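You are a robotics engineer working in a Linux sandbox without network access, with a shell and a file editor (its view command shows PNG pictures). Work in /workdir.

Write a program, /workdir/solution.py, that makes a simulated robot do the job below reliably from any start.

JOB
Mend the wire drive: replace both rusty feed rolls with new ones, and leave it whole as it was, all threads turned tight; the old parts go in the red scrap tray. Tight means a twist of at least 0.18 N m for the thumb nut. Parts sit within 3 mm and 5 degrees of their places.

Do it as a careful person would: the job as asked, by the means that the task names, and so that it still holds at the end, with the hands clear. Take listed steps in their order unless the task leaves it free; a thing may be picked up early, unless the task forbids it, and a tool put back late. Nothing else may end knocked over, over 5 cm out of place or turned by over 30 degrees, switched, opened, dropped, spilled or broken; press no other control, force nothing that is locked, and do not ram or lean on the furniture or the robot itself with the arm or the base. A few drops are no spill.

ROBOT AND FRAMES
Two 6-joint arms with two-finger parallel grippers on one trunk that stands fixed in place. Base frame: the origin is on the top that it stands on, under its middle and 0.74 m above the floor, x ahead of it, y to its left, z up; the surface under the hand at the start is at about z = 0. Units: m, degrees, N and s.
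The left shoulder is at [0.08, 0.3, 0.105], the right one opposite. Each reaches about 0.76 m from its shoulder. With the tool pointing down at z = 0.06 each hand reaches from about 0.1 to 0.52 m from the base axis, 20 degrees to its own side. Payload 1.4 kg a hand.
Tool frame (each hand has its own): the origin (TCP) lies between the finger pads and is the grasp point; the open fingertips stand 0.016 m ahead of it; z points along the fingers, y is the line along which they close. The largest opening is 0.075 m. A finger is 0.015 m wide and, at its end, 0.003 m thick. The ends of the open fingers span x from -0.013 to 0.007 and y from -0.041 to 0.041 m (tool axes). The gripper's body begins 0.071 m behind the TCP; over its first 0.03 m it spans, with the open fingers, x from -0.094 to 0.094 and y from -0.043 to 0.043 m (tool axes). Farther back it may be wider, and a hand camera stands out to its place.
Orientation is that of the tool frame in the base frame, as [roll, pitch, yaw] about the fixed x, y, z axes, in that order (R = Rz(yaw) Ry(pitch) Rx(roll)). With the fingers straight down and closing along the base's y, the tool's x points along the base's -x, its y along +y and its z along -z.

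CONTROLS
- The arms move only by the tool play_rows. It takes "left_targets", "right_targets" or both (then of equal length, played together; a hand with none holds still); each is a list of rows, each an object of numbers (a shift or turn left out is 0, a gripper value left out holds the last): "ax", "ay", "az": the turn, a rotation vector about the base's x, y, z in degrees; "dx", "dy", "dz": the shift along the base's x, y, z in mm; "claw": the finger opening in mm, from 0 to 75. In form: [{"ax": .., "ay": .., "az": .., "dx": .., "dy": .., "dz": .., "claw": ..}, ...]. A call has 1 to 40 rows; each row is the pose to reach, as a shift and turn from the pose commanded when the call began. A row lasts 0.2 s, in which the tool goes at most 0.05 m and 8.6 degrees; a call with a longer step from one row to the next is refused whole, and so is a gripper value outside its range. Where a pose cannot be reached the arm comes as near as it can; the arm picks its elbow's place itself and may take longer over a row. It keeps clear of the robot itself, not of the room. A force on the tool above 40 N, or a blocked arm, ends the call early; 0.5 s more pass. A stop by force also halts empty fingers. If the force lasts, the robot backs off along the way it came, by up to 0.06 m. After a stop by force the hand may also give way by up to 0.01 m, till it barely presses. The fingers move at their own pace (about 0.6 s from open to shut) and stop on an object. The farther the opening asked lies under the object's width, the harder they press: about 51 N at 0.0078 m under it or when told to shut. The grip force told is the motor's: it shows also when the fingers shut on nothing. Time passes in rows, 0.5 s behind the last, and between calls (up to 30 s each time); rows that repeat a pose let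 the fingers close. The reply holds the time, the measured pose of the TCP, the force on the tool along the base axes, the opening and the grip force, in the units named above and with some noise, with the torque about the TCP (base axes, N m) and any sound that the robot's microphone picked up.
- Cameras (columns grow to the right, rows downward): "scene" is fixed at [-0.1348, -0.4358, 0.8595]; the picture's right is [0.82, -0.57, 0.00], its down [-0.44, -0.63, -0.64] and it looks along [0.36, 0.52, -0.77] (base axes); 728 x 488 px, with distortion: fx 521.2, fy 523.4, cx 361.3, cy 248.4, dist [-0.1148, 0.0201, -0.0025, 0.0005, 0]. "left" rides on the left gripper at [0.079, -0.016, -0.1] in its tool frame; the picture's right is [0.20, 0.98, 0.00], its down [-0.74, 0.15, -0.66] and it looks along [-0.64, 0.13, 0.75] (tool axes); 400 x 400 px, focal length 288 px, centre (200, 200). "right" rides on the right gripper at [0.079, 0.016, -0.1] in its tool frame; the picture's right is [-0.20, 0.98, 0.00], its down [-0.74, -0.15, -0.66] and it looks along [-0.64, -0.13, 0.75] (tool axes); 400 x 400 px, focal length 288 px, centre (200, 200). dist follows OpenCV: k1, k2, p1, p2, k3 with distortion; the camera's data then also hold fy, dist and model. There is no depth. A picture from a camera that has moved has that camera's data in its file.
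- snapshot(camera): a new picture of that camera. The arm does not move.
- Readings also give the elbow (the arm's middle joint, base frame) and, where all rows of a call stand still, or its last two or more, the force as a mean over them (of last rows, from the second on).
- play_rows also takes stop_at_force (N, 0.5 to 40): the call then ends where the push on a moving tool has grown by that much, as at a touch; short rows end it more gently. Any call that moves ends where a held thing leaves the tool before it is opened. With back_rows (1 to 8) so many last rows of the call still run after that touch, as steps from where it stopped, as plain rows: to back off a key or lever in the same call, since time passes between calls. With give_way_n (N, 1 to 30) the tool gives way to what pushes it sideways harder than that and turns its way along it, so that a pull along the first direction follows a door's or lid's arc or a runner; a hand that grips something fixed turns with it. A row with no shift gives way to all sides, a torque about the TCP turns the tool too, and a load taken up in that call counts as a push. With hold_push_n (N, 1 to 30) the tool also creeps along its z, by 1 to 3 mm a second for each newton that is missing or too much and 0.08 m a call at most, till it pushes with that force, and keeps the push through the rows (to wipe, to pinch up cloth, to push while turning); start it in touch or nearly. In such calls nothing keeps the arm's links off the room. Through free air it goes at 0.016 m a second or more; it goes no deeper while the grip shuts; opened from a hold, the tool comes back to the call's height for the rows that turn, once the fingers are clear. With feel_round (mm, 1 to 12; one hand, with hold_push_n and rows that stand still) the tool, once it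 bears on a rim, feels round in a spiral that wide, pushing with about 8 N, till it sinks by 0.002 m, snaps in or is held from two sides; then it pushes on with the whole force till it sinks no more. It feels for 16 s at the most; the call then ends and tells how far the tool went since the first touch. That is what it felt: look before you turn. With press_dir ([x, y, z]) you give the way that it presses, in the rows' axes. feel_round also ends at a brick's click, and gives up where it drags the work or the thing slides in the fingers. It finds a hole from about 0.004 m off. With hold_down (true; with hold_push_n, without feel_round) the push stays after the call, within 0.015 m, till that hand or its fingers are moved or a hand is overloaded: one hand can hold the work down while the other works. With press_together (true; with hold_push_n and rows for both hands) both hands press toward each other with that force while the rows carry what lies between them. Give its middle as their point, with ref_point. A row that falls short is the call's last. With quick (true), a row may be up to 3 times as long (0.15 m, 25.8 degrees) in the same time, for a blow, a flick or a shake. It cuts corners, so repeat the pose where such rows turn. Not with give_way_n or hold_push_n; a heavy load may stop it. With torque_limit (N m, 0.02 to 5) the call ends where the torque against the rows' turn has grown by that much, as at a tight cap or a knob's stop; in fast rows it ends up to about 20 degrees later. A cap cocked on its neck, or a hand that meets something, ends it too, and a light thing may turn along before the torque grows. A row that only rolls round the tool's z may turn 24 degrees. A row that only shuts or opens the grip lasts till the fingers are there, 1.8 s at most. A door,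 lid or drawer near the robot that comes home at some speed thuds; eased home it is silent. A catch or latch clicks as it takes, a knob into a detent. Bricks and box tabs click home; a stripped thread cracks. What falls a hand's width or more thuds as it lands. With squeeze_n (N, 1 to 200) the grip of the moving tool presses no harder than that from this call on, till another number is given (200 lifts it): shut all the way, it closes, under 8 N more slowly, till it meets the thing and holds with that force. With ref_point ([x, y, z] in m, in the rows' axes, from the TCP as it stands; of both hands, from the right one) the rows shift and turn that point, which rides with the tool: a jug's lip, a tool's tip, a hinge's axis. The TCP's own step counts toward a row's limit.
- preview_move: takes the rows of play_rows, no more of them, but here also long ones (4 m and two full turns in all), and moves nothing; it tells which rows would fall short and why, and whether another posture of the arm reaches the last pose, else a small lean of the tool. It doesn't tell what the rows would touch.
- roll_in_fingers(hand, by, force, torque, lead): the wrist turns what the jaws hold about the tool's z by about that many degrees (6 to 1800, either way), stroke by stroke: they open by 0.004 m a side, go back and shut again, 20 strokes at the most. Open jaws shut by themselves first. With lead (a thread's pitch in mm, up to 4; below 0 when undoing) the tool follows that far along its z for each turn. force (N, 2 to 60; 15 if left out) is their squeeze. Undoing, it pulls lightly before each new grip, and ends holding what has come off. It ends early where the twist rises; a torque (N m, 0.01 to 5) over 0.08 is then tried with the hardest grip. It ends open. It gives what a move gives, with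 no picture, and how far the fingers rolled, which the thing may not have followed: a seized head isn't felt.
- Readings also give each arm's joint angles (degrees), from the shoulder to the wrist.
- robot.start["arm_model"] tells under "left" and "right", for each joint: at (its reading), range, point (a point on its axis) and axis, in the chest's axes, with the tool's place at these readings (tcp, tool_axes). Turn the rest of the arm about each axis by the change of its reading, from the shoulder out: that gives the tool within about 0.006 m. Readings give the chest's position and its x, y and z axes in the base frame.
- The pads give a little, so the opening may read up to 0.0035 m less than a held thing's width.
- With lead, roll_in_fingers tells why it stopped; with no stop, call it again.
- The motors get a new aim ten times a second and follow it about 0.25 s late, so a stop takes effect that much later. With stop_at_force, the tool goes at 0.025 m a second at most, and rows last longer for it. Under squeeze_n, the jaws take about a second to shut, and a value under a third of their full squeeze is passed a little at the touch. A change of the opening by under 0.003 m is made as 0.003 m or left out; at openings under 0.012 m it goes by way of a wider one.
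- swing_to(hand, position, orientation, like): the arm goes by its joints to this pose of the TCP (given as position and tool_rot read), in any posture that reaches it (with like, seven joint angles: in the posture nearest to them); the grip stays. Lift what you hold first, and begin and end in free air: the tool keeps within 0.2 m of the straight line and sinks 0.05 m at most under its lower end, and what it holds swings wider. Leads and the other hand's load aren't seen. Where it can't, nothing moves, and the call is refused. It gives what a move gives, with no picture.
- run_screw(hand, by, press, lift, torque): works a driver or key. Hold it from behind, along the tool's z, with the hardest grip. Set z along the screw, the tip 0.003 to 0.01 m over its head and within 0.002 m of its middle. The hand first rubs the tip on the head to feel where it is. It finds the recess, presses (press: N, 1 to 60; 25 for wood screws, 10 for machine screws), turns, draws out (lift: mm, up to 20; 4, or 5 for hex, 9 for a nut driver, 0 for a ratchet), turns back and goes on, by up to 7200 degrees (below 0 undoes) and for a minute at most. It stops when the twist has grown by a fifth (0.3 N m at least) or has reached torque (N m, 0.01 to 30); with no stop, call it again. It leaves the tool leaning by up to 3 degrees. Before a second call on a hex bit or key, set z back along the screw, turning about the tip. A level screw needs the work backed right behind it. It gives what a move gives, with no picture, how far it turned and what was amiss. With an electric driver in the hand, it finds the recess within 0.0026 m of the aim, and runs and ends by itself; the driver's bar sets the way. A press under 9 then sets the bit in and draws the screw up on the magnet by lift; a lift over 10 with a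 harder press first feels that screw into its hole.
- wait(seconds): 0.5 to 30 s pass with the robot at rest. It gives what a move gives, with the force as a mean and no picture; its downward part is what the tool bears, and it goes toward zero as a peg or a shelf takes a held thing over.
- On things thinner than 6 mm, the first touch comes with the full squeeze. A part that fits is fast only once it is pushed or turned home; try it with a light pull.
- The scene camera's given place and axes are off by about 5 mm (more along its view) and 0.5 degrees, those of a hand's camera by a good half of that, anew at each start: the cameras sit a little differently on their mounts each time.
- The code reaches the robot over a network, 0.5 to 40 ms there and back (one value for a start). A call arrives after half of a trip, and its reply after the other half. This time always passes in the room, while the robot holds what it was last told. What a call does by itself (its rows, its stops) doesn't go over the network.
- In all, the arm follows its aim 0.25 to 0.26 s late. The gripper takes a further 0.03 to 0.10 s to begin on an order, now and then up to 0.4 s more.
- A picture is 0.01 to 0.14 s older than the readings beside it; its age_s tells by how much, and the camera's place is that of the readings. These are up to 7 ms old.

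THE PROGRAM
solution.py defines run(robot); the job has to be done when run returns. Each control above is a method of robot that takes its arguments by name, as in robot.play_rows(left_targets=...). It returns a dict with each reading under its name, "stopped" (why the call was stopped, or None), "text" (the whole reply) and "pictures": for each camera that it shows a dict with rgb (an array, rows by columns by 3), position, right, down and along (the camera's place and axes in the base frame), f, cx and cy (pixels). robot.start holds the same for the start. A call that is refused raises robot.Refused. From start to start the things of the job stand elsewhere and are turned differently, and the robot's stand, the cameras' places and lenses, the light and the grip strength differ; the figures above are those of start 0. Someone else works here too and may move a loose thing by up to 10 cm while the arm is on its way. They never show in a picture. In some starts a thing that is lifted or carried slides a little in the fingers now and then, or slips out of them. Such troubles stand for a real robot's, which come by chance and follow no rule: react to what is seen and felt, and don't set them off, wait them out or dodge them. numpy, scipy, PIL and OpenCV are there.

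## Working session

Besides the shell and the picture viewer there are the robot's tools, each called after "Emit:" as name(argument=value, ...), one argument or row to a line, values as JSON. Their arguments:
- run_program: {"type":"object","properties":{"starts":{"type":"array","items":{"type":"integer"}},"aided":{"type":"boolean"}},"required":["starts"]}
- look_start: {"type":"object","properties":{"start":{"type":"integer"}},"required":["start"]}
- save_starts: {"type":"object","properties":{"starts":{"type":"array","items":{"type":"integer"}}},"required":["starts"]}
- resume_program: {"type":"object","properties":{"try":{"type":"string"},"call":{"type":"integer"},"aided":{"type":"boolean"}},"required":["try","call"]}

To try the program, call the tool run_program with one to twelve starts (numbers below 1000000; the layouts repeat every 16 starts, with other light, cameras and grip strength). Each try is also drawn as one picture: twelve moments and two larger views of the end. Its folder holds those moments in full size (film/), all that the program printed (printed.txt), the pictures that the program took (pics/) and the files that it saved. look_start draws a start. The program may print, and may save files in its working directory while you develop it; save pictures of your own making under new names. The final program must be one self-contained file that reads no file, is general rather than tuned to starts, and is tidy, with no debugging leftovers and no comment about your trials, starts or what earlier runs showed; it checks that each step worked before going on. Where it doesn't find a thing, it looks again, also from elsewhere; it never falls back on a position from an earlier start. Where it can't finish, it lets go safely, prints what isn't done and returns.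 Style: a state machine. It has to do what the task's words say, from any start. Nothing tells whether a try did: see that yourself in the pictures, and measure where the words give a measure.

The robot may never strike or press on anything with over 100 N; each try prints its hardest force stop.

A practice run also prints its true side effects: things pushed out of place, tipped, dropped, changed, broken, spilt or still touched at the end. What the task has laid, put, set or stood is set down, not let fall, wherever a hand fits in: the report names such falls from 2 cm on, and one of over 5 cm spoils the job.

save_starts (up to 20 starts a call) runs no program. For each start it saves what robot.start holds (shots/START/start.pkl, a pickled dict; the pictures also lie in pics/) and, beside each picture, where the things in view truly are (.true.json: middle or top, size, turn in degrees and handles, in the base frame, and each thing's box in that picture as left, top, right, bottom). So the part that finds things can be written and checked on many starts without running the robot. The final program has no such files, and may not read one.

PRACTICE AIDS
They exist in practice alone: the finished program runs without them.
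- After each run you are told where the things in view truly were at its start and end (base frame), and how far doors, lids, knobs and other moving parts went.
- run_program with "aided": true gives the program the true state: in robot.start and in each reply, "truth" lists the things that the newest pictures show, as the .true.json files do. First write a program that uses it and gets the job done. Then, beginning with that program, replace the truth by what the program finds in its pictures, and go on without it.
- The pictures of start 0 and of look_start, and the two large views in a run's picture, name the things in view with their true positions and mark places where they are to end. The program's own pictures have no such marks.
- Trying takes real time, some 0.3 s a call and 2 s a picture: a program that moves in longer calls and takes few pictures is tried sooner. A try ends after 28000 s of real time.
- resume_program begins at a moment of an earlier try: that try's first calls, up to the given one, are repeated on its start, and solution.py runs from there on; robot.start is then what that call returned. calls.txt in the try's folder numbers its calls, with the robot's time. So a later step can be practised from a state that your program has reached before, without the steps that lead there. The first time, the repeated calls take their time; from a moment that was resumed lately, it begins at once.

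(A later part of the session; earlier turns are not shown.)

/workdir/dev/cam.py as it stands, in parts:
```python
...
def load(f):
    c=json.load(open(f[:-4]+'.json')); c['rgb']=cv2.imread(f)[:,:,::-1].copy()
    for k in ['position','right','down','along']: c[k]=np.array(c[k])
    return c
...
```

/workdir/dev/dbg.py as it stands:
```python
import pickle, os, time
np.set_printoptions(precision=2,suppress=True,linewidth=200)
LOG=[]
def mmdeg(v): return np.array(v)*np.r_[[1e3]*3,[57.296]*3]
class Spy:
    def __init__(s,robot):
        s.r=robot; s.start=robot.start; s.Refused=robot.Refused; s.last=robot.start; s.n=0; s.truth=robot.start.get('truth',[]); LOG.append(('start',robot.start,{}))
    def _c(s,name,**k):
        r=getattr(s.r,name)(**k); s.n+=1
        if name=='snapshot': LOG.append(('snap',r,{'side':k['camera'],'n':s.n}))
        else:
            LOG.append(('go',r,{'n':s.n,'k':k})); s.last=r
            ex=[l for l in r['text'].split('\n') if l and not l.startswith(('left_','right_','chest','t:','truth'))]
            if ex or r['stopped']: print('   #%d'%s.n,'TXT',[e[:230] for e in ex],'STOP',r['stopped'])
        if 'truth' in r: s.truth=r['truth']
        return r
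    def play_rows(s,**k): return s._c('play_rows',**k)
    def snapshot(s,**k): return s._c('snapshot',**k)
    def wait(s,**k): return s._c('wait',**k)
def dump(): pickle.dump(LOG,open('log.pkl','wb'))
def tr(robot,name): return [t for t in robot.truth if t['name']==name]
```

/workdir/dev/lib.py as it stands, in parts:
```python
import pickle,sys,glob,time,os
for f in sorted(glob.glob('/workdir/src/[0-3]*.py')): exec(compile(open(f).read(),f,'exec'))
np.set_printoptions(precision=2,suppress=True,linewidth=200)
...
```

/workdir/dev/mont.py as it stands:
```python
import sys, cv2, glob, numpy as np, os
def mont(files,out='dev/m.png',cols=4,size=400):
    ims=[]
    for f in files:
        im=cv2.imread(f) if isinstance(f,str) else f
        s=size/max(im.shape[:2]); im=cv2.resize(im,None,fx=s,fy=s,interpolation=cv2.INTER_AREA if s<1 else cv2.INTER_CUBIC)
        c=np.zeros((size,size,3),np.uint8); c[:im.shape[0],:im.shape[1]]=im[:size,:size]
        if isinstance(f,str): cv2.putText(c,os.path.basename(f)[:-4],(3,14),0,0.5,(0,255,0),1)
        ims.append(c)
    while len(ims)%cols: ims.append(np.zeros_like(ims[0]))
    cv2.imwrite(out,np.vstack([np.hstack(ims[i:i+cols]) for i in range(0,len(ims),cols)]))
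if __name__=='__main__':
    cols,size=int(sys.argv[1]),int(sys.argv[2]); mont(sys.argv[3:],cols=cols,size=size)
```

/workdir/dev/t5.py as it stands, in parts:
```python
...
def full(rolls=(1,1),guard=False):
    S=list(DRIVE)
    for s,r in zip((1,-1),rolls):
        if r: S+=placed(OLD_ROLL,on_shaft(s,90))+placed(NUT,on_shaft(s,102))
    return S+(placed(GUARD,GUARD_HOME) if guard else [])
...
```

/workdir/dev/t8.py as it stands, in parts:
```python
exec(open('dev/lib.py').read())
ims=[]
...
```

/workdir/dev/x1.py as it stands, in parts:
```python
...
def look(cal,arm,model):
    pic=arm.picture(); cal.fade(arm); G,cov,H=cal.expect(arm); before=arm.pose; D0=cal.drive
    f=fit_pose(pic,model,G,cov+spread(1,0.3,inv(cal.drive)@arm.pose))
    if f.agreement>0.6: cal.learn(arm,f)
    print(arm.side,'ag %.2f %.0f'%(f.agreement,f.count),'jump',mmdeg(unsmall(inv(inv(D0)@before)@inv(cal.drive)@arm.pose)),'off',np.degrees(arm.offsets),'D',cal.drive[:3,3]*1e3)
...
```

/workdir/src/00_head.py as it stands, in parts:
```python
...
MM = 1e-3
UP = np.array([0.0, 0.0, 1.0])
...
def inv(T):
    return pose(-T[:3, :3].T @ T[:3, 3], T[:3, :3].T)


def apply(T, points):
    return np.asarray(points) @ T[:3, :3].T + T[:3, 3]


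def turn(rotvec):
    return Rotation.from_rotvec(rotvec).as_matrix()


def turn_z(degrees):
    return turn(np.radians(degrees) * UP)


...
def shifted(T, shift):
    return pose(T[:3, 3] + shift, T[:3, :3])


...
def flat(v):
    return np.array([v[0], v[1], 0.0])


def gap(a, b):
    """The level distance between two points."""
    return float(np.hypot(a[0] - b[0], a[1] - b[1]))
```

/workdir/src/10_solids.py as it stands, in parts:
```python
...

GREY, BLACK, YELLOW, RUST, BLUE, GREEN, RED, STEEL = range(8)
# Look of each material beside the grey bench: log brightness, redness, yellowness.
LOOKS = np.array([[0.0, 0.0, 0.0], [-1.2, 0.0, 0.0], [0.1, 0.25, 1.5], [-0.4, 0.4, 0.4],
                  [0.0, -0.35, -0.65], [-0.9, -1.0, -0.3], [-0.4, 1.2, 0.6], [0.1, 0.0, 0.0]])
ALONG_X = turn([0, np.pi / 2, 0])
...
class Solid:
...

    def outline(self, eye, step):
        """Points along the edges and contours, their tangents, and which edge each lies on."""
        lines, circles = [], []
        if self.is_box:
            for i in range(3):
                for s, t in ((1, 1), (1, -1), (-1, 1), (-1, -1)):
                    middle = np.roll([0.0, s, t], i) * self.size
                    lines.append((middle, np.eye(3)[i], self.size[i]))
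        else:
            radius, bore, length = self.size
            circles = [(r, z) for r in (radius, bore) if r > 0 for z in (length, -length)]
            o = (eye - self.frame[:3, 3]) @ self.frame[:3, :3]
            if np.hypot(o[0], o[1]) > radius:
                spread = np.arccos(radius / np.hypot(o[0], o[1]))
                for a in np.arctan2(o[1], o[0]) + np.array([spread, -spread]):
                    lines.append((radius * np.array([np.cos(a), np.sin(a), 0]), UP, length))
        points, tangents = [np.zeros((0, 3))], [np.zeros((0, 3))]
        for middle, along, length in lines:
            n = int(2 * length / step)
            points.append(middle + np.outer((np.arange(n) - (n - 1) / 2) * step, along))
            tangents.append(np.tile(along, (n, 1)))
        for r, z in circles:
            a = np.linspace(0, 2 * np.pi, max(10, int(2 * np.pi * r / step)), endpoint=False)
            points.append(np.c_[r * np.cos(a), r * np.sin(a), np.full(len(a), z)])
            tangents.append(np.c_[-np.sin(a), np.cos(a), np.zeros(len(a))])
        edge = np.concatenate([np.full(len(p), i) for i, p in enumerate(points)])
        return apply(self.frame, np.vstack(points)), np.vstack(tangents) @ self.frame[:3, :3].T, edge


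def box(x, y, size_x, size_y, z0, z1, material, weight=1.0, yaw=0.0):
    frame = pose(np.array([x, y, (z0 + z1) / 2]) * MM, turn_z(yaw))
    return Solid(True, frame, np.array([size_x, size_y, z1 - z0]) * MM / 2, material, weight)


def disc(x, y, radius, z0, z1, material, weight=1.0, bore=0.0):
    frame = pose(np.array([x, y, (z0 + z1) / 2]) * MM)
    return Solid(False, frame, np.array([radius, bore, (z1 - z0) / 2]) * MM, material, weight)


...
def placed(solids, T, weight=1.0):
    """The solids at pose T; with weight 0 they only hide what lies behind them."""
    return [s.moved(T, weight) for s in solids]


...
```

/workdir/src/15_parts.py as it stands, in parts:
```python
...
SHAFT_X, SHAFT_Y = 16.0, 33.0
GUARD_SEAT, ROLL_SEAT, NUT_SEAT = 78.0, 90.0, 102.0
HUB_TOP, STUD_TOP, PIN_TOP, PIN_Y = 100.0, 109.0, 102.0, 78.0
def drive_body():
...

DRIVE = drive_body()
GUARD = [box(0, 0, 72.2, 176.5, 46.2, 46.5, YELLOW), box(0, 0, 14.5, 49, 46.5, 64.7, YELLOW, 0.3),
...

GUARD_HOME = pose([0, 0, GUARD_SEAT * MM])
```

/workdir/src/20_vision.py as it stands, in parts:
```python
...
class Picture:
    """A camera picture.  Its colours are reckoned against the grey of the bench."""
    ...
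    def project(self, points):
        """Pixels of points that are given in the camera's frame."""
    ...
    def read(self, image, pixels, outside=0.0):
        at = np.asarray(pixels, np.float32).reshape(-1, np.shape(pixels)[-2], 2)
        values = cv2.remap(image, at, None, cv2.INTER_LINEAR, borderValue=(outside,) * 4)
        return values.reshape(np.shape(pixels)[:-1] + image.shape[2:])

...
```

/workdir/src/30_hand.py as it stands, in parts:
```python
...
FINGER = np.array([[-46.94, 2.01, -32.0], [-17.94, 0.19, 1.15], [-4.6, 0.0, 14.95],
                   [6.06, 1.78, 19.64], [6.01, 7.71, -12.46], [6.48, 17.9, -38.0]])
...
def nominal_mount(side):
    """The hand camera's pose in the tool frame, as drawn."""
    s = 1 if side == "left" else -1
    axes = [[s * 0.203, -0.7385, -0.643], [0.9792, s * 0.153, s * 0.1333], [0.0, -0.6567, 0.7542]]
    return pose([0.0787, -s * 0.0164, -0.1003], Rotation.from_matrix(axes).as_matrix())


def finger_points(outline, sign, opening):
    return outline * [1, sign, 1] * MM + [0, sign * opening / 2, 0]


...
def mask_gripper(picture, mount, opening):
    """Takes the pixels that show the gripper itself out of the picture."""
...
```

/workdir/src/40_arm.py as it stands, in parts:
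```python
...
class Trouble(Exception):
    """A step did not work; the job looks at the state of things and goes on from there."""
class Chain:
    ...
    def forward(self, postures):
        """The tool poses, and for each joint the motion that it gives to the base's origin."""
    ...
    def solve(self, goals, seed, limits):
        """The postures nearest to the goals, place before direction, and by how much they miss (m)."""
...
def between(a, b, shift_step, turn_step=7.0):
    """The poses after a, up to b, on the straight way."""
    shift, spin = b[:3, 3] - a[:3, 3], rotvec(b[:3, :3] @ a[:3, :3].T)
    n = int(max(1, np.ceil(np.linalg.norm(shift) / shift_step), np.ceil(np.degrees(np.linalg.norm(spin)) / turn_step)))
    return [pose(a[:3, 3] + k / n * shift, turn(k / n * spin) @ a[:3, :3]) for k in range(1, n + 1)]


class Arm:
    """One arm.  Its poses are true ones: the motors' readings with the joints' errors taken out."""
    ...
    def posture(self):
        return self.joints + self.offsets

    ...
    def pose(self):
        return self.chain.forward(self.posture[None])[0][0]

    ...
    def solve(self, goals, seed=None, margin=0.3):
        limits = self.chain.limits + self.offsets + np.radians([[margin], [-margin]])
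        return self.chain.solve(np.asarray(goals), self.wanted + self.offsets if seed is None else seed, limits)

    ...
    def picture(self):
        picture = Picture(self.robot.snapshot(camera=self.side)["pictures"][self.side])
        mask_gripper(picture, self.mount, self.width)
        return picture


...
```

```bash
cd /workdir; sed -i "s/'t:','truth'))/'t:','truth')) and 'joints allow' not in l/" dev/dbg.py; grep -v 'joints allow' runs/012_start3/printed.txt; grep -v 'joints allow' runs/012_start4/printed.txt; python3 dev/mont.py 3 500 $(ls runs/012_start4/pics/*left.png | tail -5)
```

```text
left ag 0.82 368 jump [16.96 17.34  9.38  0.75  7.76 -1.75] off [-2.39  1.97  0.35  5.44 -1.13  0.58] D [278.22   1.31  -0.37]
left ag 0.82 316 jump [ 1.4  -2.04 -1.34 -0.06  0.11  0.43] off [-2.03  1.1   1.09  5.61 -0.65  2.  ] D [276.34   3.57  -0.22]
left ag 0.79 324 jump [ 1.05  1.57  1.38  0.28  0.29 -0.34] off [-2.45  0.86  1.65  5.62 -0.99  1.12] D [274.91   6.32  -0.04]
left ag 0.82 382 jump [ 0.26 -1.31 -0.25 -0.04 -0.01  0.42] off [-2.16  0.75  1.67  5.61 -0.8   1.21] D [274.85   6.14   0.08]
  lag [-0.89 -0.44  1.48] [0.17 0.27 0.32] [0. 0. 0.]
  lag [-0.11  0.21 -0.32] [-0.16  0.04  0.02] [ 0.71  0.35 -1.18]
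  lag [-0.01  0.21 -0.22] [-0.16  0.04  0.02] [ 0.8   0.18 -0.92]
  lag [-0.49 -0.31 -0.06] [ 0.04 -0.05  0.07] [ 0.81  0.02 -0.75]
  lag [ 0.44  0.89 -1.21] [ 0.02 -0.18 -0.2 ] [ 1.2   0.26 -0.7 ]
  down lag [ 0.39 -0.95 -0.56]
  down lag [ 0.98 -0.64 -2.56]
  down lag [ 0.67 -0.32 -2.  ]
  down lag [ 0.38 -0.29 -1.43]
  down lag [ 0.37 -0.43 -1.77]
left ag 0.82 412 jump [-0.51  0.79  0.31 -0.1  -0.01 -0.12] off [-2.26  0.85  1.5   5.66 -0.75  1.18] D [274.68   6.28   0.33]
right ag 0.82 351 jump [ 2.17 10.3   0.77  1.41  0.27 -5.26] off [ 3.13  0.06  0.31 -0.05  2.54 -2.45] D [276.21   6.45   0.3 ]
right ag 0.80 323 jump [-0.03 -0.64 -0.19  0.15  0.3   0.13] off [ 3.26 -0.08  0.43  0.11  2.93 -1.95] D [274.86   5.22   0.4 ]
right ag 0.83 341 jump [ 1.    0.52 -0.81 -0.05  0.06 -0.28] off [ 3.4  -0.4   0.65  0.2   2.83 -2.03] D [274.3    4.57   0.41]
right ag 0.82 355 jump [ 0.36 -1.74  0.93  0.17  0.12  0.19] off [ 3.12 -0.18  0.6   0.16  2.88 -2.21] D [274.88   4.75   0.41]
  lag [ 0.12 -0.8   0.66] [-0.32 -0.11  0.28] [0. 0. 0.]
  lag [-0.27 -0.51  0.71] [-0.12  0.1   0.15] [-0.1   0.64 -0.53]
  lag [ 0.01 -0.1   0.21] [-0.12  0.1   0.15] [ 0.12  1.05 -1.1 ]
  lag [ 0.75  1.25 -1.24] [ 0.31 -0.17 -0.02] [ 0.11  1.13 -1.27]
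  lag [ 0.86  0.96 -1.05] [ 0.25 -0.11 -0.22] [-0.49  0.13 -0.27]
  down lag [-0.97 -0.77 -0.37]
  down lag [-0.91 -0.29 -0.48]
  down lag [-0.36  0.11 -1.  ]
  down lag [-1.24 -0.76 -1.01]
  down lag [-1.18 -0.48 -0.82]
right ag 0.81 363 jump [-0.21 -0.13 -0.05 -0.07 -0.06 -0.09] off [ 3.08 -0.11  0.45  0.18  2.77 -2.41] D [275.08   4.88   0.52]
left ag 0.81 371 jump [ 2.48 -2.13  1.5   0.82 -0.15  0.64] off [ 0.18 -0.18  0.71 -0.67 -0.61 -0.12] D [239.43  48.03   0.17]
left ag 0.82 392 jump [ 0.12  0.12 -1.45 -0.03  0.03  0.51] off [ 0.19 -0.67  0.84 -0.27 -0.64 -0.75] D [237.64  49.97   0.26]
left ag 0.79 346 jump [-0.62  0.2   1.21 -0.    0.21 -0.31] off [ 0.19 -0.08  0.51 -0.36 -0.57 -0.48] D [238.51  49.2    0.33]
left ag 0.81 387 jump [ 0.01 -0.15 -0.37 -0.1  -0.08  0.34] off [ 0.31 -0.23  0.56 -0.37 -0.44 -0.63] D [238.47  49.21   0.33]
  lag [-0.59  0.17 -0.43] [-0.06  0.28  0.57] [0. 0. 0.]
  lag [0.11 0.16 0.39] [-0.17 -0.06 -0.07] [ 0.47 -0.14  0.34]
  lag [0.21 0.36 0.39] [-0.17 -0.06 -0.17] [ 0.39 -0.27  0.03]
  lag [ 0.6  -1.14 -0.41] [ 0.32 -0.03 -0.09] [ 0.22 -0.55 -0.28]
  lag [ 0.1  -0.83 -0.11] [ 0.26  0.04 -0.12] [-0.26  0.36  0.05]
  down lag [-0.3   0.28  0.88]
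  down lag [-0.42  0.3  -0.03]
  down lag [ 0.06  0.02 -0.93]
  down lag [-0.66  0.05 -1.14]
  down lag [-0.57  0.06 -0.25]
left ag 0.81 422 jump [-0.07  0.48  0.23  0.   -0.02 -0.07] off [ 0.18 -0.13  0.49 -0.41 -0.52 -0.76] D [238.79  48.98   0.38]
right ag 0.81 349 jump [ 3.68 -1.13  3.42  0.27  0.9   1.58] off [-0.42  0.37  0.47  0.07  0.01  0.9 ] D [239.89  49.75   0.44]
right ag 0.80 334 jump [ 0.34  0.34 -0.05 -0.04  0.13  0.41] off [-0.41  0.4   0.42  0.2   0.08  1.37] D [239.7   49.68   0.42]
right ag 0.83 327 jump [-0.02  1.14 -0.5  -0.06 -0.06 -0.48] off [-0.14  0.1   0.64  0.16  0.22  1.34] D [238.33  48.77   0.52]
right ag 0.82 379 jump [ 0.18 -0.11  0.45  0.04  0.06  0.33] off [-0.18  0.21  0.59  0.18  0.26  1.72] D [238.41  49.11   0.57]
  lag [ 1.13 -0.76  0.83] [-0.12 -0.    0.19] [0. 0. 0.]
  lag [-0.76  0.63  0.12] [-0.25 -0.04 -0.03] [-0.91  0.61 -0.66]
  lag [-0.27  0.13 -0.28] [-0.16 -0.09  0.07] [-0.3   0.1  -0.75]
  lag [-1.16 -0.16  0.16] [ 0.41 -0.29 -0.01] [-0.08 -0.   -0.53]
  lag [ 0.02  0.11 -2.17] [ 0.15 -0.15  0.09] [ 0.84  0.12 -0.66]
  down lag [ 0.31  0.87 -0.58]
  down lag [ 0.77  0.81 -0.81]
  down lag [ 0.54  0.15 -0.53]
  down lag [ 0.41  0.2  -0.63]
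  down lag [ 0.89  1.26 -0.25]
right ag 0.82 418 jump [ 0.13 -0.1   0.04  0.04  0.   -0.13] off [-0.16  0.22  0.59  0.17  0.3   1.58] D [238.48  49.28   0.55]
```

View /workdir/dev/m.png

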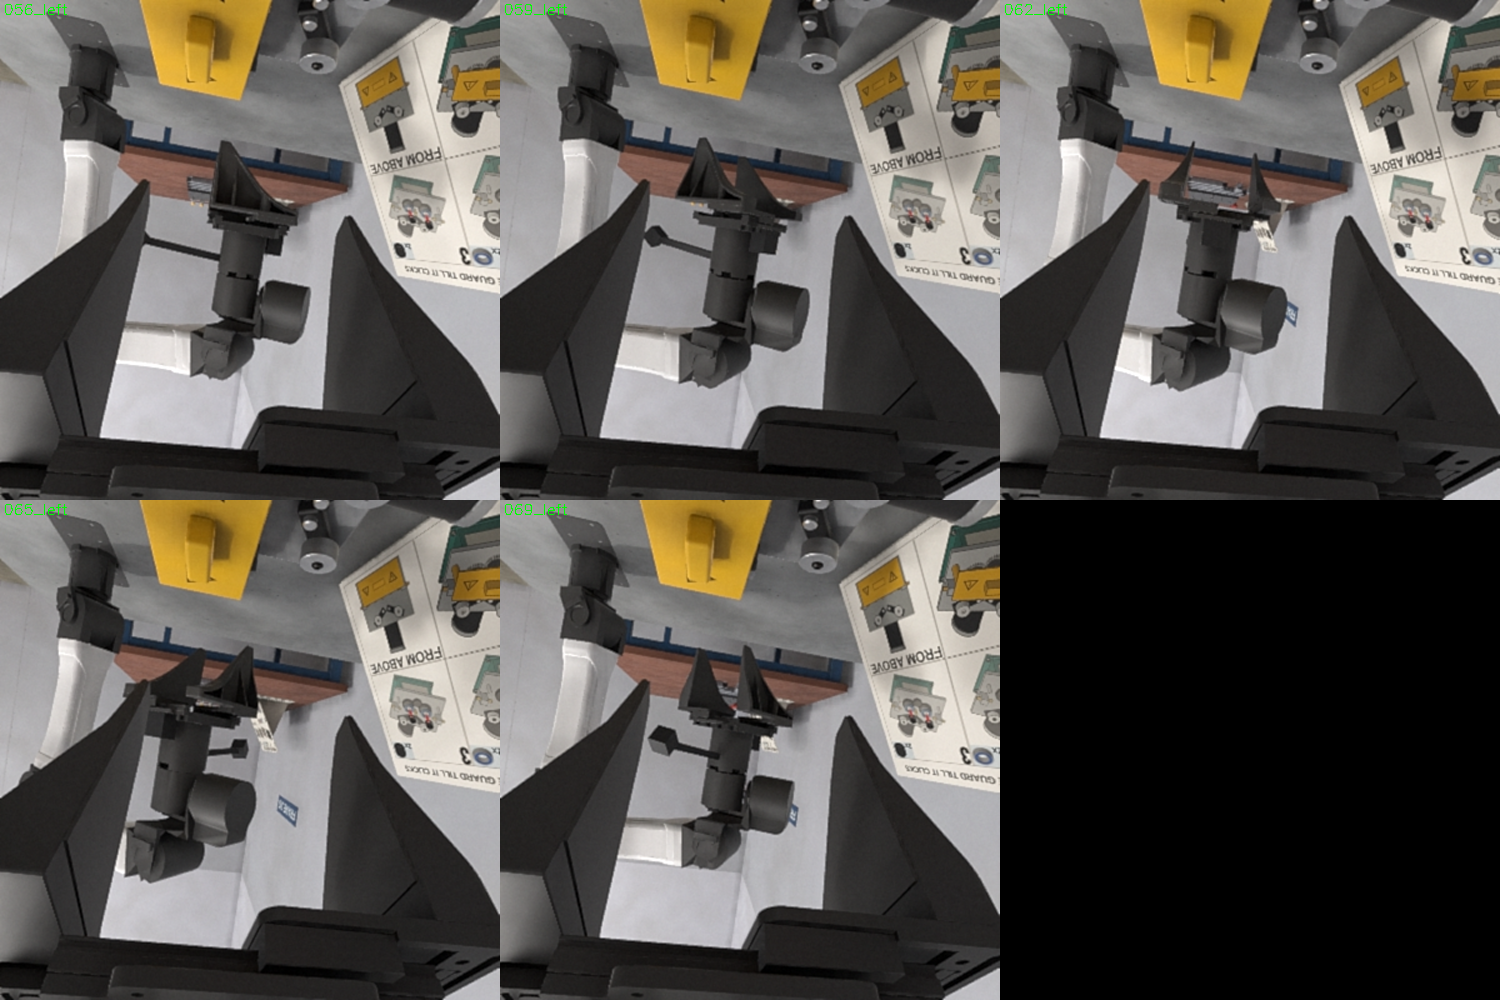

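```bash
cd /workdir; cat > dev/t9.py <<'EOF'
exec(open('dev/lib.py').read())
G=pickle.load(open('runs/012_start4/grip.pkl','rb')); L=pickle.load(open('runs/012_start4/log.pkl','rb'))
P={k['n']:r for t,r,k in L if t=='snap'}
ims=[]
for i,(n,cam,tool,w) in enumerate(G):
    if i not in (0,2): continue
    pic=Picture(P[n]['pictures']['left']); T=inv(cam)@tool
    x0,y0,s=100,95,5
    im=cv2.resize(pic.rgb[y0:y0+190,x0:x0+170,::-1].astype(np.uint8),None,fx=s,fy=s,interpolation=cv2.INTER_CUBIC); im=(255*(im/255.)**0.5).astype(np.uint8)
    def px(p): return tuple(np.round((pic.project(apply(T,np.array(p)*MM))+0.5-[x0,y0])*s).astype(int).tolist())
    for u in range(-120,121,20):
        for z in range(20,-200,-20):
            p=px((u,0,z) if i==0 else (-44,u,z)); cv2.circle(im,p,2,(0,0,255) if u and z else (0,255,0),-1)
            if z==20: cv2.putText(im,str(u),p,0,0.4,(0,255,255))
            if u==-120: cv2.putText(im,str(z),p,0,0.4,(0,255,255))
    for sg in (1,-1):
        cv2.polylines(im,[np.array([px(p/MM) for p in finger_points(FINGER,sg,w)])],False,(255,255,0))
    ims.append(im)
cv2.imwrite('dev/m.png',np.hstack(ims))
EOF
python3 dev/t9.py
```

```text
(no output)
```

View /workdir/dev/m.png

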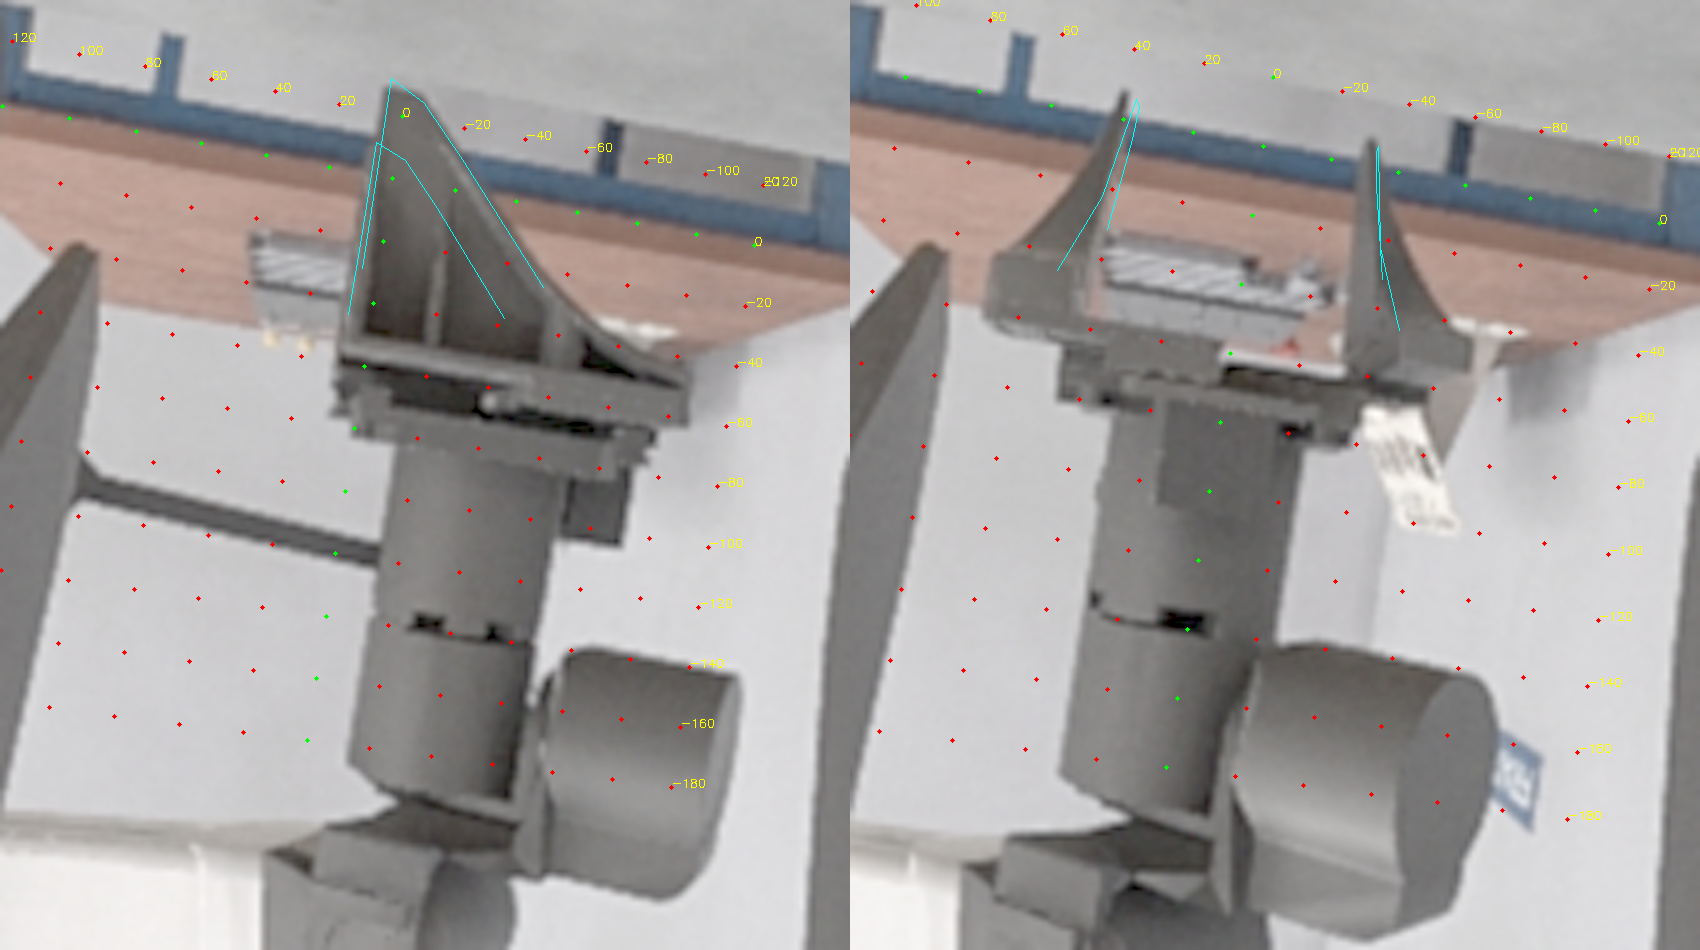

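```bash
cd /workdir; python3 - <<'EOF'
s=open('src/10_solids.py').read()
s=s.replace('''    def outline(self, eye, step):''','''    def distance(self, points):
        """How far points lie from the solid, or from the room under it."""
        points = np.maximum(points, [-np.inf, -np.inf, self.frame[2, 3]])
        p = np.abs((points - self.frame[:3, 3]) @ self.frame[:3, :3])
        if self.is_box:
            out = p - self.size
        else:
            out = np.stack([np.hypot(p[..., 0], p[..., 1]), p[..., 2]], -1) - self.size[::2]
        return np.linalg.norm(np.maximum(out, 0), axis=-1) + np.minimum(out.max(-1), 0)

    def outline(self, eye, step):''')
s=s.replace('''GREY, BLACK, YELLOW, RUST, BLUE, GREEN, RED, STEEL = range(8)''','''GREY, BLACK, YELLOW, RUST, BLUE, GREEN, RED, STEEL, WOOD = range(9)''')
s=s.replace("[-0.4, 1.2, 0.6], [0.1, 0.0, 0.0]])","[-0.4, 1.2, 0.6], [0.1, 0.0, 0.0],\n                  [0.1, 0.27, 0.5]])")
open('src/10_solids.py','w').write(s)

s=open('src/15_parts.py').read()
s=s[:s.index('DRIVE = drive_body()')]+'''def guard_body():
    solids = [box(0, 0, 72.2, 176.5, 46.2, 46.5, YELLOW), box(0, 0, 14.5, 49, 46.5, 64.7, YELLOW, 0.3)]
    return solids + [disc(0, s * PIN_Y, 7.5, 0, 46.2, YELLOW) for s in (1, -1)]


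def tray_body():
    walls = [box(s * 53.5, 0, 3, 150, 0, 30, RED) for s in (1, -1)]
    return walls + [box(0, s * 73.5, 110, 3, 0, 30, RED) for s in (1, -1)] + [box(0, 0, 104, 144, 0, 4, RED, 0.01)]


class Kind:
    """A kind of thing: its solids, and how it is gripped (mm)."""

    def __init__(self, name, solids, colour, top, width=0.0, tips_at=0.0, is_round=False):
        self.name, self.solids, self.colour, self.top = name, solids, colour, top * MM
        self.width, self.tips_at, self.is_round = width * MM, tips_at * MM, is_round
        self.opening = self.width + 14 * MM
        self.hull = np.vstack([s.outline(np.zeros(3), 0.012)[0] for s in solids if s.material != BLUE])


DRIVE = drive_body()
GUARD = Kind("guard", guard_body(), YELLOW, 46.5, width=50, tips_at=50)
OLD_ROLL = Kind("rusty roll", [disc(0, 0, 20, 0, 12, RUST, bore=11.2)], RUST, 12, 40, 2.5, True)
NEW_ROLL = Kind("new roll", [disc(0, 0, 20, 0, 12, STEEL, 0.5, bore=11.2), disc(0, 0, 18, 11.9, 12.05, BLUE, bore=13)],
                BLUE, 12, 40, 2.5, True)
NUT = Kind("thumb nut", [disc(0, 0, 14.4, 0, 14.4, BLACK)], BLACK, 14.4, 29, 3.5, True)
TRAY = Kind("scrap tray", tray_body(), RED, 18)
BOARD = Kind("peg board", [box(0, 0, 70, 150, 0, 12, WOOD)] + [disc(0, s * 37, 8, 12, 20, WOOD, 0.01) for s in (1, -1)],
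             WOOD, 12)
MAST = [disc(0, 0, 48, 0, 100, BLACK), box(-90, 0, 200, 60, 0, 600, BLACK)]
GUARD_HOME = pose([0, 0, GUARD_SEAT * MM])


def on_shaft(sign, height):
    return pose(np.array([SHAFT_X, sign * SHAFT_Y, height]) * MM)


'''
open('src/15_parts.py','w').write(s)

s=open('src/30_hand.py').read()
s+='''# The finger's sections (mm): z, least x, thickness.
FINGER_SECTIONS = ((16, -4, 3), (8, -12, 4), (0, -19, 5), (-12, -30, 8), (-25, -41, 13), (-38, -56, 20),
                   (-46, -68, 31), (-52, -92, 32), (-64, -92, 32))
PINCH = np.array([-2.0, 0.0, 10.0]) * MM
TIP_CORNERS = np.array([[5.0, 0.0, 16.0], [-4.0, 0.0, 16.0]]) * MM


def hand_hull(mount, opening):
    """Points all over the hand, in the tool frame."""
    half = opening / MM / 2
    points = [(x, s * y, z) for z, least, thickness in FINGER_SECTIONS for s in (1, -1)
              for x in np.linspace(least, 5.5, 2 + int(-least / 22)) for y in (half, half + thickness)]
    points += [(x, y, z) for x in (-92, -44, 5) for y in (-47, 0, 47) for z in (-56, -75)]
    points += [(-44 + 45 * np.cos(a), 35 * np.sin(a), z) for a in np.arange(8) * np.pi / 4 for z in (-100, -140, -180)]
    camera = mount[:3, 3] / MM + [6, 0, -8]
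    points += [camera + [x, y, z] for x in (-17, 17) for y in (-15, 15) for z in (-17, 17)]
    points += [camera * [k, k, 1] for k in (0.2, 0.45, 0.7)]
    return np.array(points, float) * MM


def downward(yaw, lean=0.0):
    """Tool axes with the fingers down, pointing by lean toward the heading yaw, away from the camera."""
    return turn_z(yaw) @ turn([0, -np.radians(lean), 0]) @ np.diag([-1.0, 1.0, -1.0])


def grasp(kind, yaw, lean):
    """The tool's pose in the frame of a thing that it grips."""
    axes = downward(yaw, lean)
    height = kind.tips_at - ((TIP_CORNERS - PINCH) @ axes.T)[:, 2].min()
    return pose(height * UP - axes @ PINCH, axes)


'''
open('src/30_hand.py','w').write(s)
EOF
cat > src/45_plan.py <<'EOF'
# ---------------------------------------------------------------------------
# Planning
# ---------------------------------------------------------------------------

def clearance(poses, hull, obstacles):
    """For each tool pose: the least room left beyond what is needed, and how cramped it is."""
    points = hull @ poses[:, :3, :3].transpose(0, 2, 1) + poses[:, None, :3, 3]
    needed = 0.06 * np.maximum(np.linalg.norm(hull - PINCH, axis=1) - 0.025, 0)
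    room = np.where(hull[:, 2] < -0.03, points[..., 2], 1.0)
    low, high = points.min((0, 1)), points.max((0, 1))
    for solid in obstacles:
        middle = solid.frame[:3, 3]
        near = np.linalg.norm(solid.size) + 0.06
        if gap(np.clip(middle, low, high), middle) < near and low[2] < middle[2] + near:
            room = np.minimum(room, solid.distance(points))
    room = room - needed
    return room.min(1), np.exp(-np.maximum(room, -0.01) / (0.003 + needed)).max(1)


def rate(arm, goals, hull, obstacles, lift=0.025):
    """The cost of each tool pose as a place to work and to rise from (inf if it won't do), and its posture."""
    goals = np.asarray(goals)
    postures, miss = arm.solve(goals, arm.chain.home)
    raised = goals + np.pad(lift * UP[:, None], ((0, 1), (3, 0)))
    raised_miss = arm.solve(raised, postures)[1]
    cost = np.full(len(goals), np.inf)
    fits = np.flatnonzero((miss < 0.3 * MM) & (raised_miss < 12 * MM))
    if len(fits):
        room, cramped = clearance(goals[fits], hull, obstacles)
        joints = np.degrees(postures[fits] - arm.offsets)
        spare = np.minimum(joints - np.degrees(arm.chain.limits[0]), np.degrees(arm.chain.limits[1]) - joints)
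        strain = np.exp(-spare / 4).sum(1) + (joints[:, 5] / 200) ** 2 + ((joints[:, 4] - 90) / 100) ** 2
        reach = np.linalg.norm((goals[fits, :3, 3] - arm.foot)[:, :2], axis=1)
        cost[fits] = np.where(room > 0, 4 * cramped + strain + raised_miss[fits] / 0.005 + (reach / 0.6) ** 4, np.inf)
    return cost, postures


def swing(a, b):
    n = int(np.ceil(np.degrees(np.abs(b - a).max()) / 6)) + 1
    return np.linspace(a, b, n + 1)[1:]


def find_way(arm, posture, hull, obstacles):
    """Postures that lead to the given one: up, round by the joints, and down."""
    start = arm.wanted + arm.offsets
    ends = arm.chain.forward(np.array([start, posture]))[0]

    def climb(k, height):
        rise = max(0.0, height - ends[k][2, 3])
        seed = (start, posture)[k]
        return np.vstack([seed, arm.solve(between(ends[k], shifted(ends[k], rise * UP), 0.02), seed)[0]])

    best = (np.inf, None)
    allowed = min(0.0, clearance(ends, hull, obstacles)[0].min() - 2 * MM)
    for height in (0.0, 0.07, 0.11, 0.15, 0.18, 0.21, 0.24):
        up, down = climb(0, height), climb(1, height)[::-1]
        turned = np.r_[up[-1, :5], down[0, 5]], np.r_[down[0, :5], up[-1, 5]]
        for via in (None,) + turned:
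            across = swing(up[-1], down[0]) if via is None else np.vstack([swing(up[-1], via), swing(via, down[0])])
            way = np.vstack([up[1:], across, down[1:]])
            poses = arm.chain.forward(way)[0]
            room = clearance(poses, hull, obstacles + [BENCH])[0]
            travel = np.linalg.norm(np.diff(poses[:, :2, 3], axis=0, prepend=ends[:1, :2, 3]), axis=1)
            travel += 0.1 * np.abs(np.diff(way[:, 5], prepend=start[5]))
            cost = 0.002 * len(way) + 30 * travel @ np.exp(-np.maximum(room, -0.02) / 0.008)
            if room.min() > allowed and cost < best[0]:
                best = (cost, way)
    if best[1] is None:
        raise Trouble("no free way for the %s hand" % arm.side)
    return best[1]


EOF
sed -i 's/^GUARD_HOME = /BENCH = box(300, 0, 2000, 2000, -200, 0, GREY)\nGUARD_HOME = /' src/15_parts.py
sed -i 's#src/\[0-3\]\*.py#src/[0-4]*.py#' dev/lib.py
cat > dev/t10.py <<'EOF'
exec(open('dev/lib.py').read())
import json
def things(l):
    out={}
    for s in range(l,56,16):
      for f in glob.glob(f'/workdir/shots/{s}/pics/*.true.json'):
        d=json.load(open(f)); d=d if isinstance(d,list) else d.get('things',d)
        for t in [t for t in d if 'centre' in t]: out[(t['name'],tuple(np.round(t['centre'],2)))]=t
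    return list(out.values())
class Rb: start=pickle.load(open('/workdir/shots/0/start.pkl','rb'))
arms=[Arm(Rb,s) for s in ('left','right')]
LE=(-15,0,10,20,30,40); YA=range(0,360,10)
for l in range(16):
    T=things(l); g=[t for t in T if t['name']=='roll guard'][0]; D=pose(flat(g['centre']))
    b=[t for t in T if t['name']=='peg board'][0]
    obs=placed(DRIVE,D)+MAST+[disc(60,s*300,60,0,350,BLACK) for s in (1,-1)]
    board=placed(BOARD.solids,pose(flat(b['centre']),turn_z(b['yaw']+90)))
    t0=time.time()
    for r in [t for t in T if t['name']=='new feed roll']:
        P=pose(np.array(r['centre'])-[0,0,0.006]); o=obs+(board if r['centre'][2]<0.007 else []); txt=''
        for a in arms:
            hull=hand_hull(a.mount,0.054)
            G=np.array([P@grasp(NEW_ROLL,y,le) for le in LE for y in YA]); c,q=rate(a,G,hull,o); c=c.reshape(len(LE),-1)
            room=clearance(G,hull,o)[0].reshape(c.shape)
            if np.isfinite(c).any(): txt+=' | %s '%a.side[0]+' '.join('%d:%.1f(%d,%.0f)'%(le,c[i].min(),YA[c[i].argmin()],room[i,c[i].argmin()]*1e3) for i,le in enumerate(LE) if np.isfinite(c[i].min()))
        print(l,np.round(np.array(r['centre'])*1e3-D[:3,3]*1e3),txt)
    txt=''
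    for sg in (1,-1):
      for a in arms:
        G=np.array([D@on_shaft(sg,90)@grasp(NEW_ROLL,y,le) for le in LE for y in YA]); c=rate(a,G,hand_hull(a.mount,0.054),obs+placed(OLD_ROLL.solids,D@on_shaft(-sg,90)))[0].reshape(len(LE),-1)
        txt+=' %+d%s '%(sg,a.side[0])+' '.join('%.1f'%x for x in c.min(1)[1:])
    if l in (0,5,7,11): print('    place',txt,'%.1fs'%(time.time()-t0))
EOF
python3 dev/t10.py
```

```text
0 [ -91. -223.    6.]  | l 30:4.1(210,2) 40:4.9(210,0) | r -15:0.6(350,20) 0:1.3(350,8) 10:2.1(0,5)
0 [-75. -49.   6.]  | l -15:1.4(210,11) 0:2.8(200,5) 30:2.5(10,4) 40:1.5(10,15) | r -15:2.6(170,5) 0:3.4(170,2) 40:1.3(20,10)
    place  +1l 0.9 0.8 0.8 0.9 0.9 +1r 1.1 0.9 0.9 1.0 1.0 -1l 1.1 0.9 0.9 1.0 1.0 -1r 0.9 0.8 0.8 0.9 0.9 1.3s
1 [ 145. -240.    6.]  | r -15:0.3(310,38) 0:0.2(0,53) 10:0.2(0,53) 20:0.2(0,43) 30:0.4(340,28) 40:1.2(330,15)
1 [  -2. -413.    6.]  | r -15:0.1(320,38) 0:0.0(320,39) 10:0.0(320,37) 20:0.1(320,35) 30:0.1(320,32) 40:1.0(320,15)
2 [  90. -131.   13.]  | l 0:1.8(280,10) | r -15:0.5(310,10) 0:1.8(300,9) 30:1.4(110,9) 40:0.8(100,20)
2 [-87.  22.   6.]  | l 20:2.7(350,4) 30:3.1(330,2) 40:1.4(320,9) | r -15:1.4(140,9) 0:3.0(140,2) 20:2.0(0,7) 30:2.6(0,6)
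3 [ 139. -239.    6.]  | r -15:0.3(310,38) 0:0.1(10,53) 10:0.2(10,53) 20:0.2(20,45) 30:0.4(340,28) 40:1.2(330,15)
3 [ -61. -132.    6.]  | l -15:0.9(210,27) 0:1.0(250,22) 10:1.0(270,13) 20:2.7(30,4) 30:1.5(20,10) 40:1.6(0,11) | r -15:0.5(290,18) 0:1.4(280,16) 10:3.7(50,1) 20:0.9(50,13) 30:0.5(30,15) 40:1.0(30,15)
4 [ -25. -151.    6.]  | l -15:1.1(210,7) 0:0.6(280,26) 10:1.6(290,8) 20:3.2(280,3) 30:3.6(20,2) 40:2.1(20,7) | r -15:0.5(300,13) 0:1.2(300,11) 10:2.2(300,6) 20:2.9(70,3) 30:0.6(70,20) 40:1.0(40,11)
4 [-66. -57.   6.]  | l -15:2.5(190,6) 0:2.4(200,4) 40:2.7(20,4) | r -15:2.1(170,8) 0:4.2(170,0) 10:4.0(180,1)
5 [ -14. -276.    6.]  | r -15:0.1(290,38) 0:0.0(320,50) 10:0.1(310,53) 20:0.1(310,51) 30:0.2(310,40) 40:1.0(320,15)
5 [ 169. -263.   14.]  | r -15:0.3(280,46) 0:0.2(350,61) 10:0.2(350,61) 20:0.2(350,59) 30:0.2(350,48) 40:0.6(350,23)
    place  +1l 3.3 1.0 1.0 1.1 1.1 +1r 0.9 0.8 0.8 0.9 1.0 -1l inf inf 1.2 1.2 1.3 -1r 0.8 0.8 0.8 0.9 1.0 0.9s
6 [-78. -26.   6.]  | l -15:0.7(200,22) 0:4.5(190,0) 20:3.1(0,3) 30:1.1(0,15) 40:1.4(340,13) | r -15:0.5(160,22) 0:2.3(160,7) 20:2.8(0,3) 30:0.7(0,15) 40:1.1(20,13)
6 [172. -91.   6.]  | r -15:0.4(300,29) 0:0.7(300,16) 10:1.3(30,10) 30:2.9(110,4) 40:1.8(110,11)
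7 [ -52. -123.    6.]  | l -15:0.4(250,24) 0:0.5(260,23) 10:2.1(270,5) 20:3.9(50,3) 30:1.3(40,12) 40:1.5(20,13) | r -15:1.3(180,6) 0:3.3(180,4) 20:2.9(50,3) 30:0.5(50,18) 40:1.0(60,15)
7 [-174. -213.    6.]  | l -15:0.4(350,38) 0:0.4(0,53) 10:0.3(250,46) 20:0.3(250,41) 30:0.3(260,35) 40:1.2(270,15) | r -15:0.1(60,38) 0:0.1(30,50) 10:0.1(30,46) 20:0.1(30,44) 30:0.2(30,40) 40:1.1(40,15)
    place  +1l 0.8 0.8 0.8 0.9 1.0 +1r inf inf 1.2 1.2 1.3 -1l 0.9 0.8 0.8 0.9 1.0 -1r 3.3 1.0 1.0 1.1 1.1 1.2s
8 [ 109. -144.    6.]  | l 10:6.1(240,0) | r -15:0.4(330,19) 0:2.8(310,5) 20:2.5(80,4) 30:0.8(120,15) 40:1.2(90,15)
8 [-102. -119.    6.]  | l -15:0.5(200,30) 0:0.8(250,23) 10:0.7(250,22) 20:0.9(10,19) 30:0.7(350,23) 40:1.5(350,15) | r -15:2.0(180,6) 0:2.3(180,6) 10:1.3(120,8) 20:0.4(30,23) 30:0.3(30,35) 40:1.2(40,15)
9 [  75. -222.    6.]  | r -15:0.1(10,38) 0:0.1(0,53) 10:0.1(0,53) 20:0.1(20,49) 30:0.2(30,40) 40:1.0(20,15)
9 [ -46. -158.   18.]  | l 20:0.9(280,21) 30:1.9(280,8) 40:1.5(350,12) | r -15:0.2(300,36) 0:0.3(300,24) 10:0.6(290,23) 20:0.8(70,15) 30:0.3(70,35) 40:0.5(70,27)
10 [-105.  -73.    6.]  | l 0:3.0(200,5) 10:2.4(230,7) 20:1.2(0,18) 30:0.8(350,29) 40:1.3(290,12) | r -15:0.2(140,33) 0:0.3(150,28) 10:0.7(150,17) 20:0.5(10,18) 30:0.4(350,29) 40:1.2(0,15)
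10 [ 139. -213.    6.]  | r -15:0.3(310,38) 0:0.1(0,53) 10:0.1(0,53) 20:0.2(0,45) 30:0.4(350,29) 40:1.1(340,15)
11 [ -74. -205.    6.]  | l -15:0.5(200,26) 0:0.4(260,19) 10:0.4(0,35) 20:0.5(270,19) 30:0.5(270,19) 40:1.1(270,15) | r -15:0.4(350,20) 0:0.2(10,24) 10:0.2(10,31) 20:0.1(40,24) 30:0.2(40,25) 40:1.1(50,15)
11 [148. -70.   6.]  | l -15:4.4(350,0) 0:3.3(320,2) | r -15:0.9(320,10) 0:3.2(320,3) 30:4.8(150,0) 40:3.4(140,2)
    place  +1l 0.8 0.7 0.8 0.9 1.0 +1r inf inf 1.1 1.1 1.2 -1l 0.8 0.7 0.8 0.8 0.9 -1r 1.2 0.9 0.9 1.0 1.0 1.3s
12 [ -67. -190.    6.]  | l 40:2.0(290,15) | r -15:0.3(340,21) 0:0.1(320,20) 10:0.1(310,19) 20:0.3(60,13) 30:0.4(80,14) 40:1.3(310,15)
12 [  -3. -134.    6.]  | r -15:0.6(290,15) 0:2.7(290,3) 30:3.1(90,3) 40:1.2(70,12)
13 [  69. -200.   18.]  | r -15:0.1(350,45) 0:0.1(350,43) 10:0.1(350,36) 20:0.1(10,37) 30:0.1(10,37) 40:0.3(0,27)
13 [ 105. -316.    6.]  | r -15:0.2(30,38) 0:0.1(340,53) 10:0.1(350,53) 20:0.1(0,51) 30:0.2(0,40) 40:1.1(350,15)
14 [-103.  -64.    6.]  | l -15:0.3(220,35) 0:0.9(230,12) 10:2.3(230,5) 20:0.8(10,17) 30:0.6(10,32) 40:1.1(300,14) | r -15:0.4(150,29) 0:0.4(150,26) 10:0.7(150,15) 20:1.3(20,10) 30:0.3(20,24) 40:1.0(60,14)
14 [  47. -149.    6.]  | r -15:0.7(280,12) 0:3.4(290,2) 30:1.3(100,11) 40:1.4(50,10)
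15 [ 130. -259.    6.]  | r -15:0.3(320,38) 0:0.1(10,53) 10:0.1(10,53) 20:0.2(10,46) 30:0.4(10,28) 40:1.2(320,15)
15 [-170. -153.    6.]  | l -15:0.8(10,27) 0:0.5(330,33) 10:0.5(340,35) 20:0.4(250,31) 30:0.4(260,40) 40:1.3(270,15) | r -15:0.2(30,32) 0:0.1(10,42) 10:0.1(20,39) 20:0.3(10,27) 30:0.4(140,27) 40:1.3(10,15)
```

```bash
cd /workdir; cat > dev/t11.py <<'EOF'
exec(open('dev/lib.py').read())
import json
def things(s,cam='scene'):
    f=glob.glob(f'/workdir/shots/{s}/pics/*{cam}.true.json')[0]
    d=json.load(open(f)); d=d if isinstance(d,list) else d.get('things',d)
    return [t for t in d if 'centre' in t]
import matplotlib
rows={}
for s in range(56):
    d=pickle.load(open(f'shots/{s}/start.pkl','rb'))
    for cam in ('scene','left','right'):
        pic=Picture(d['pictures'][cam]); C=inv(pic.given)
        if cam!='scene': mask_gripper(pic,nominal_mount(cam),0.075)
        for t in things(s,cam):
            c=np.array(t['centre']); u=pic.project(apply(C,c)); r=int(0.022*pic.focal[0]/apply(C,c)[2])+(3 if cam=='scene' else 20)
            x,y=np.round(u).astype(int); P=pic.look[max(0,y-r):y+r,max(0,x-r):x+r].reshape(-1,3); F=pic.free[max(0,y-r):y+r,max(0,x-r):x+r].ravel(); P=P[F]
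            if len(P)<20: continue
            key=t['name']
            if key=='new feed roll': v=P[np.argsort(P[:,2])[:max(3,len(P)//25)]].mean(0)
            elif key in('peg board','roll guard','red scrap tray'): v=np.median(P[np.argsort(-P[:,2])[:len(P)//3]],0)
            else: continue
            rows.setdefault((key,cam=='scene'),[]).append(v)
for k,v in rows.items(): print(k,len(v),'\n',np.percentile(v,[5,15,50,85,95],axis=0).T)
EOF
sed -i '/matplotlib/d' dev/t11.py; python3 dev/t11.py
```

```text
('new feed roll', True) 108 
 [[-0.63 -0.45 -0.21 -0.08 -0.07]
 [-0.28 -0.26 -0.18 -0.11 -0.04]
 [-0.58 -0.54 -0.42 -0.26 -0.14]]
('roll guard', True) 56 
 [[-0.58 -0.45 -0.29 -0.22 -0.18]
 [ 0.24  0.25  0.27  0.29  0.29]
 [ 1.27  1.37  1.47  1.6   1.64]]
('red scrap tray', True) 56 
 [[-0.97 -0.79 -0.49 -0.4  -0.35]
 [ 0.73  0.96  1.    1.04  1.05]
 [ 0.39  0.51  0.57  0.62  0.63]]
('peg board', True) 56 
 [[-0.68 -0.38 -0.18 -0.01  0.25]
 [-0.01  0.01  0.23  0.24  0.26]
 [-0.04  0.02  0.43  0.48  0.49]]
('red scrap tray', False) 53 
 [[-0.41 -0.37 -0.23 -0.18 -0.1 ]
 [ 0.01  0.84  0.93  0.94  0.96]
 [-0.    0.48  0.54  0.55  0.55]]
('peg board', False) 47 
 [[-0.26 -0.16  0.02  0.29  0.32]
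 [ 0.    0.    0.01  0.21  0.24]
 [-0.    0.    0.01  0.42  0.48]]
('new feed roll', False) 51 
 [[-0.44 -0.38 -0.17 -0.01  0.13]
 [-0.49 -0.43 -0.35 -0.    0.  ]
 [-0.83 -0.76 -0.68 -0.01 -0.01]]
```

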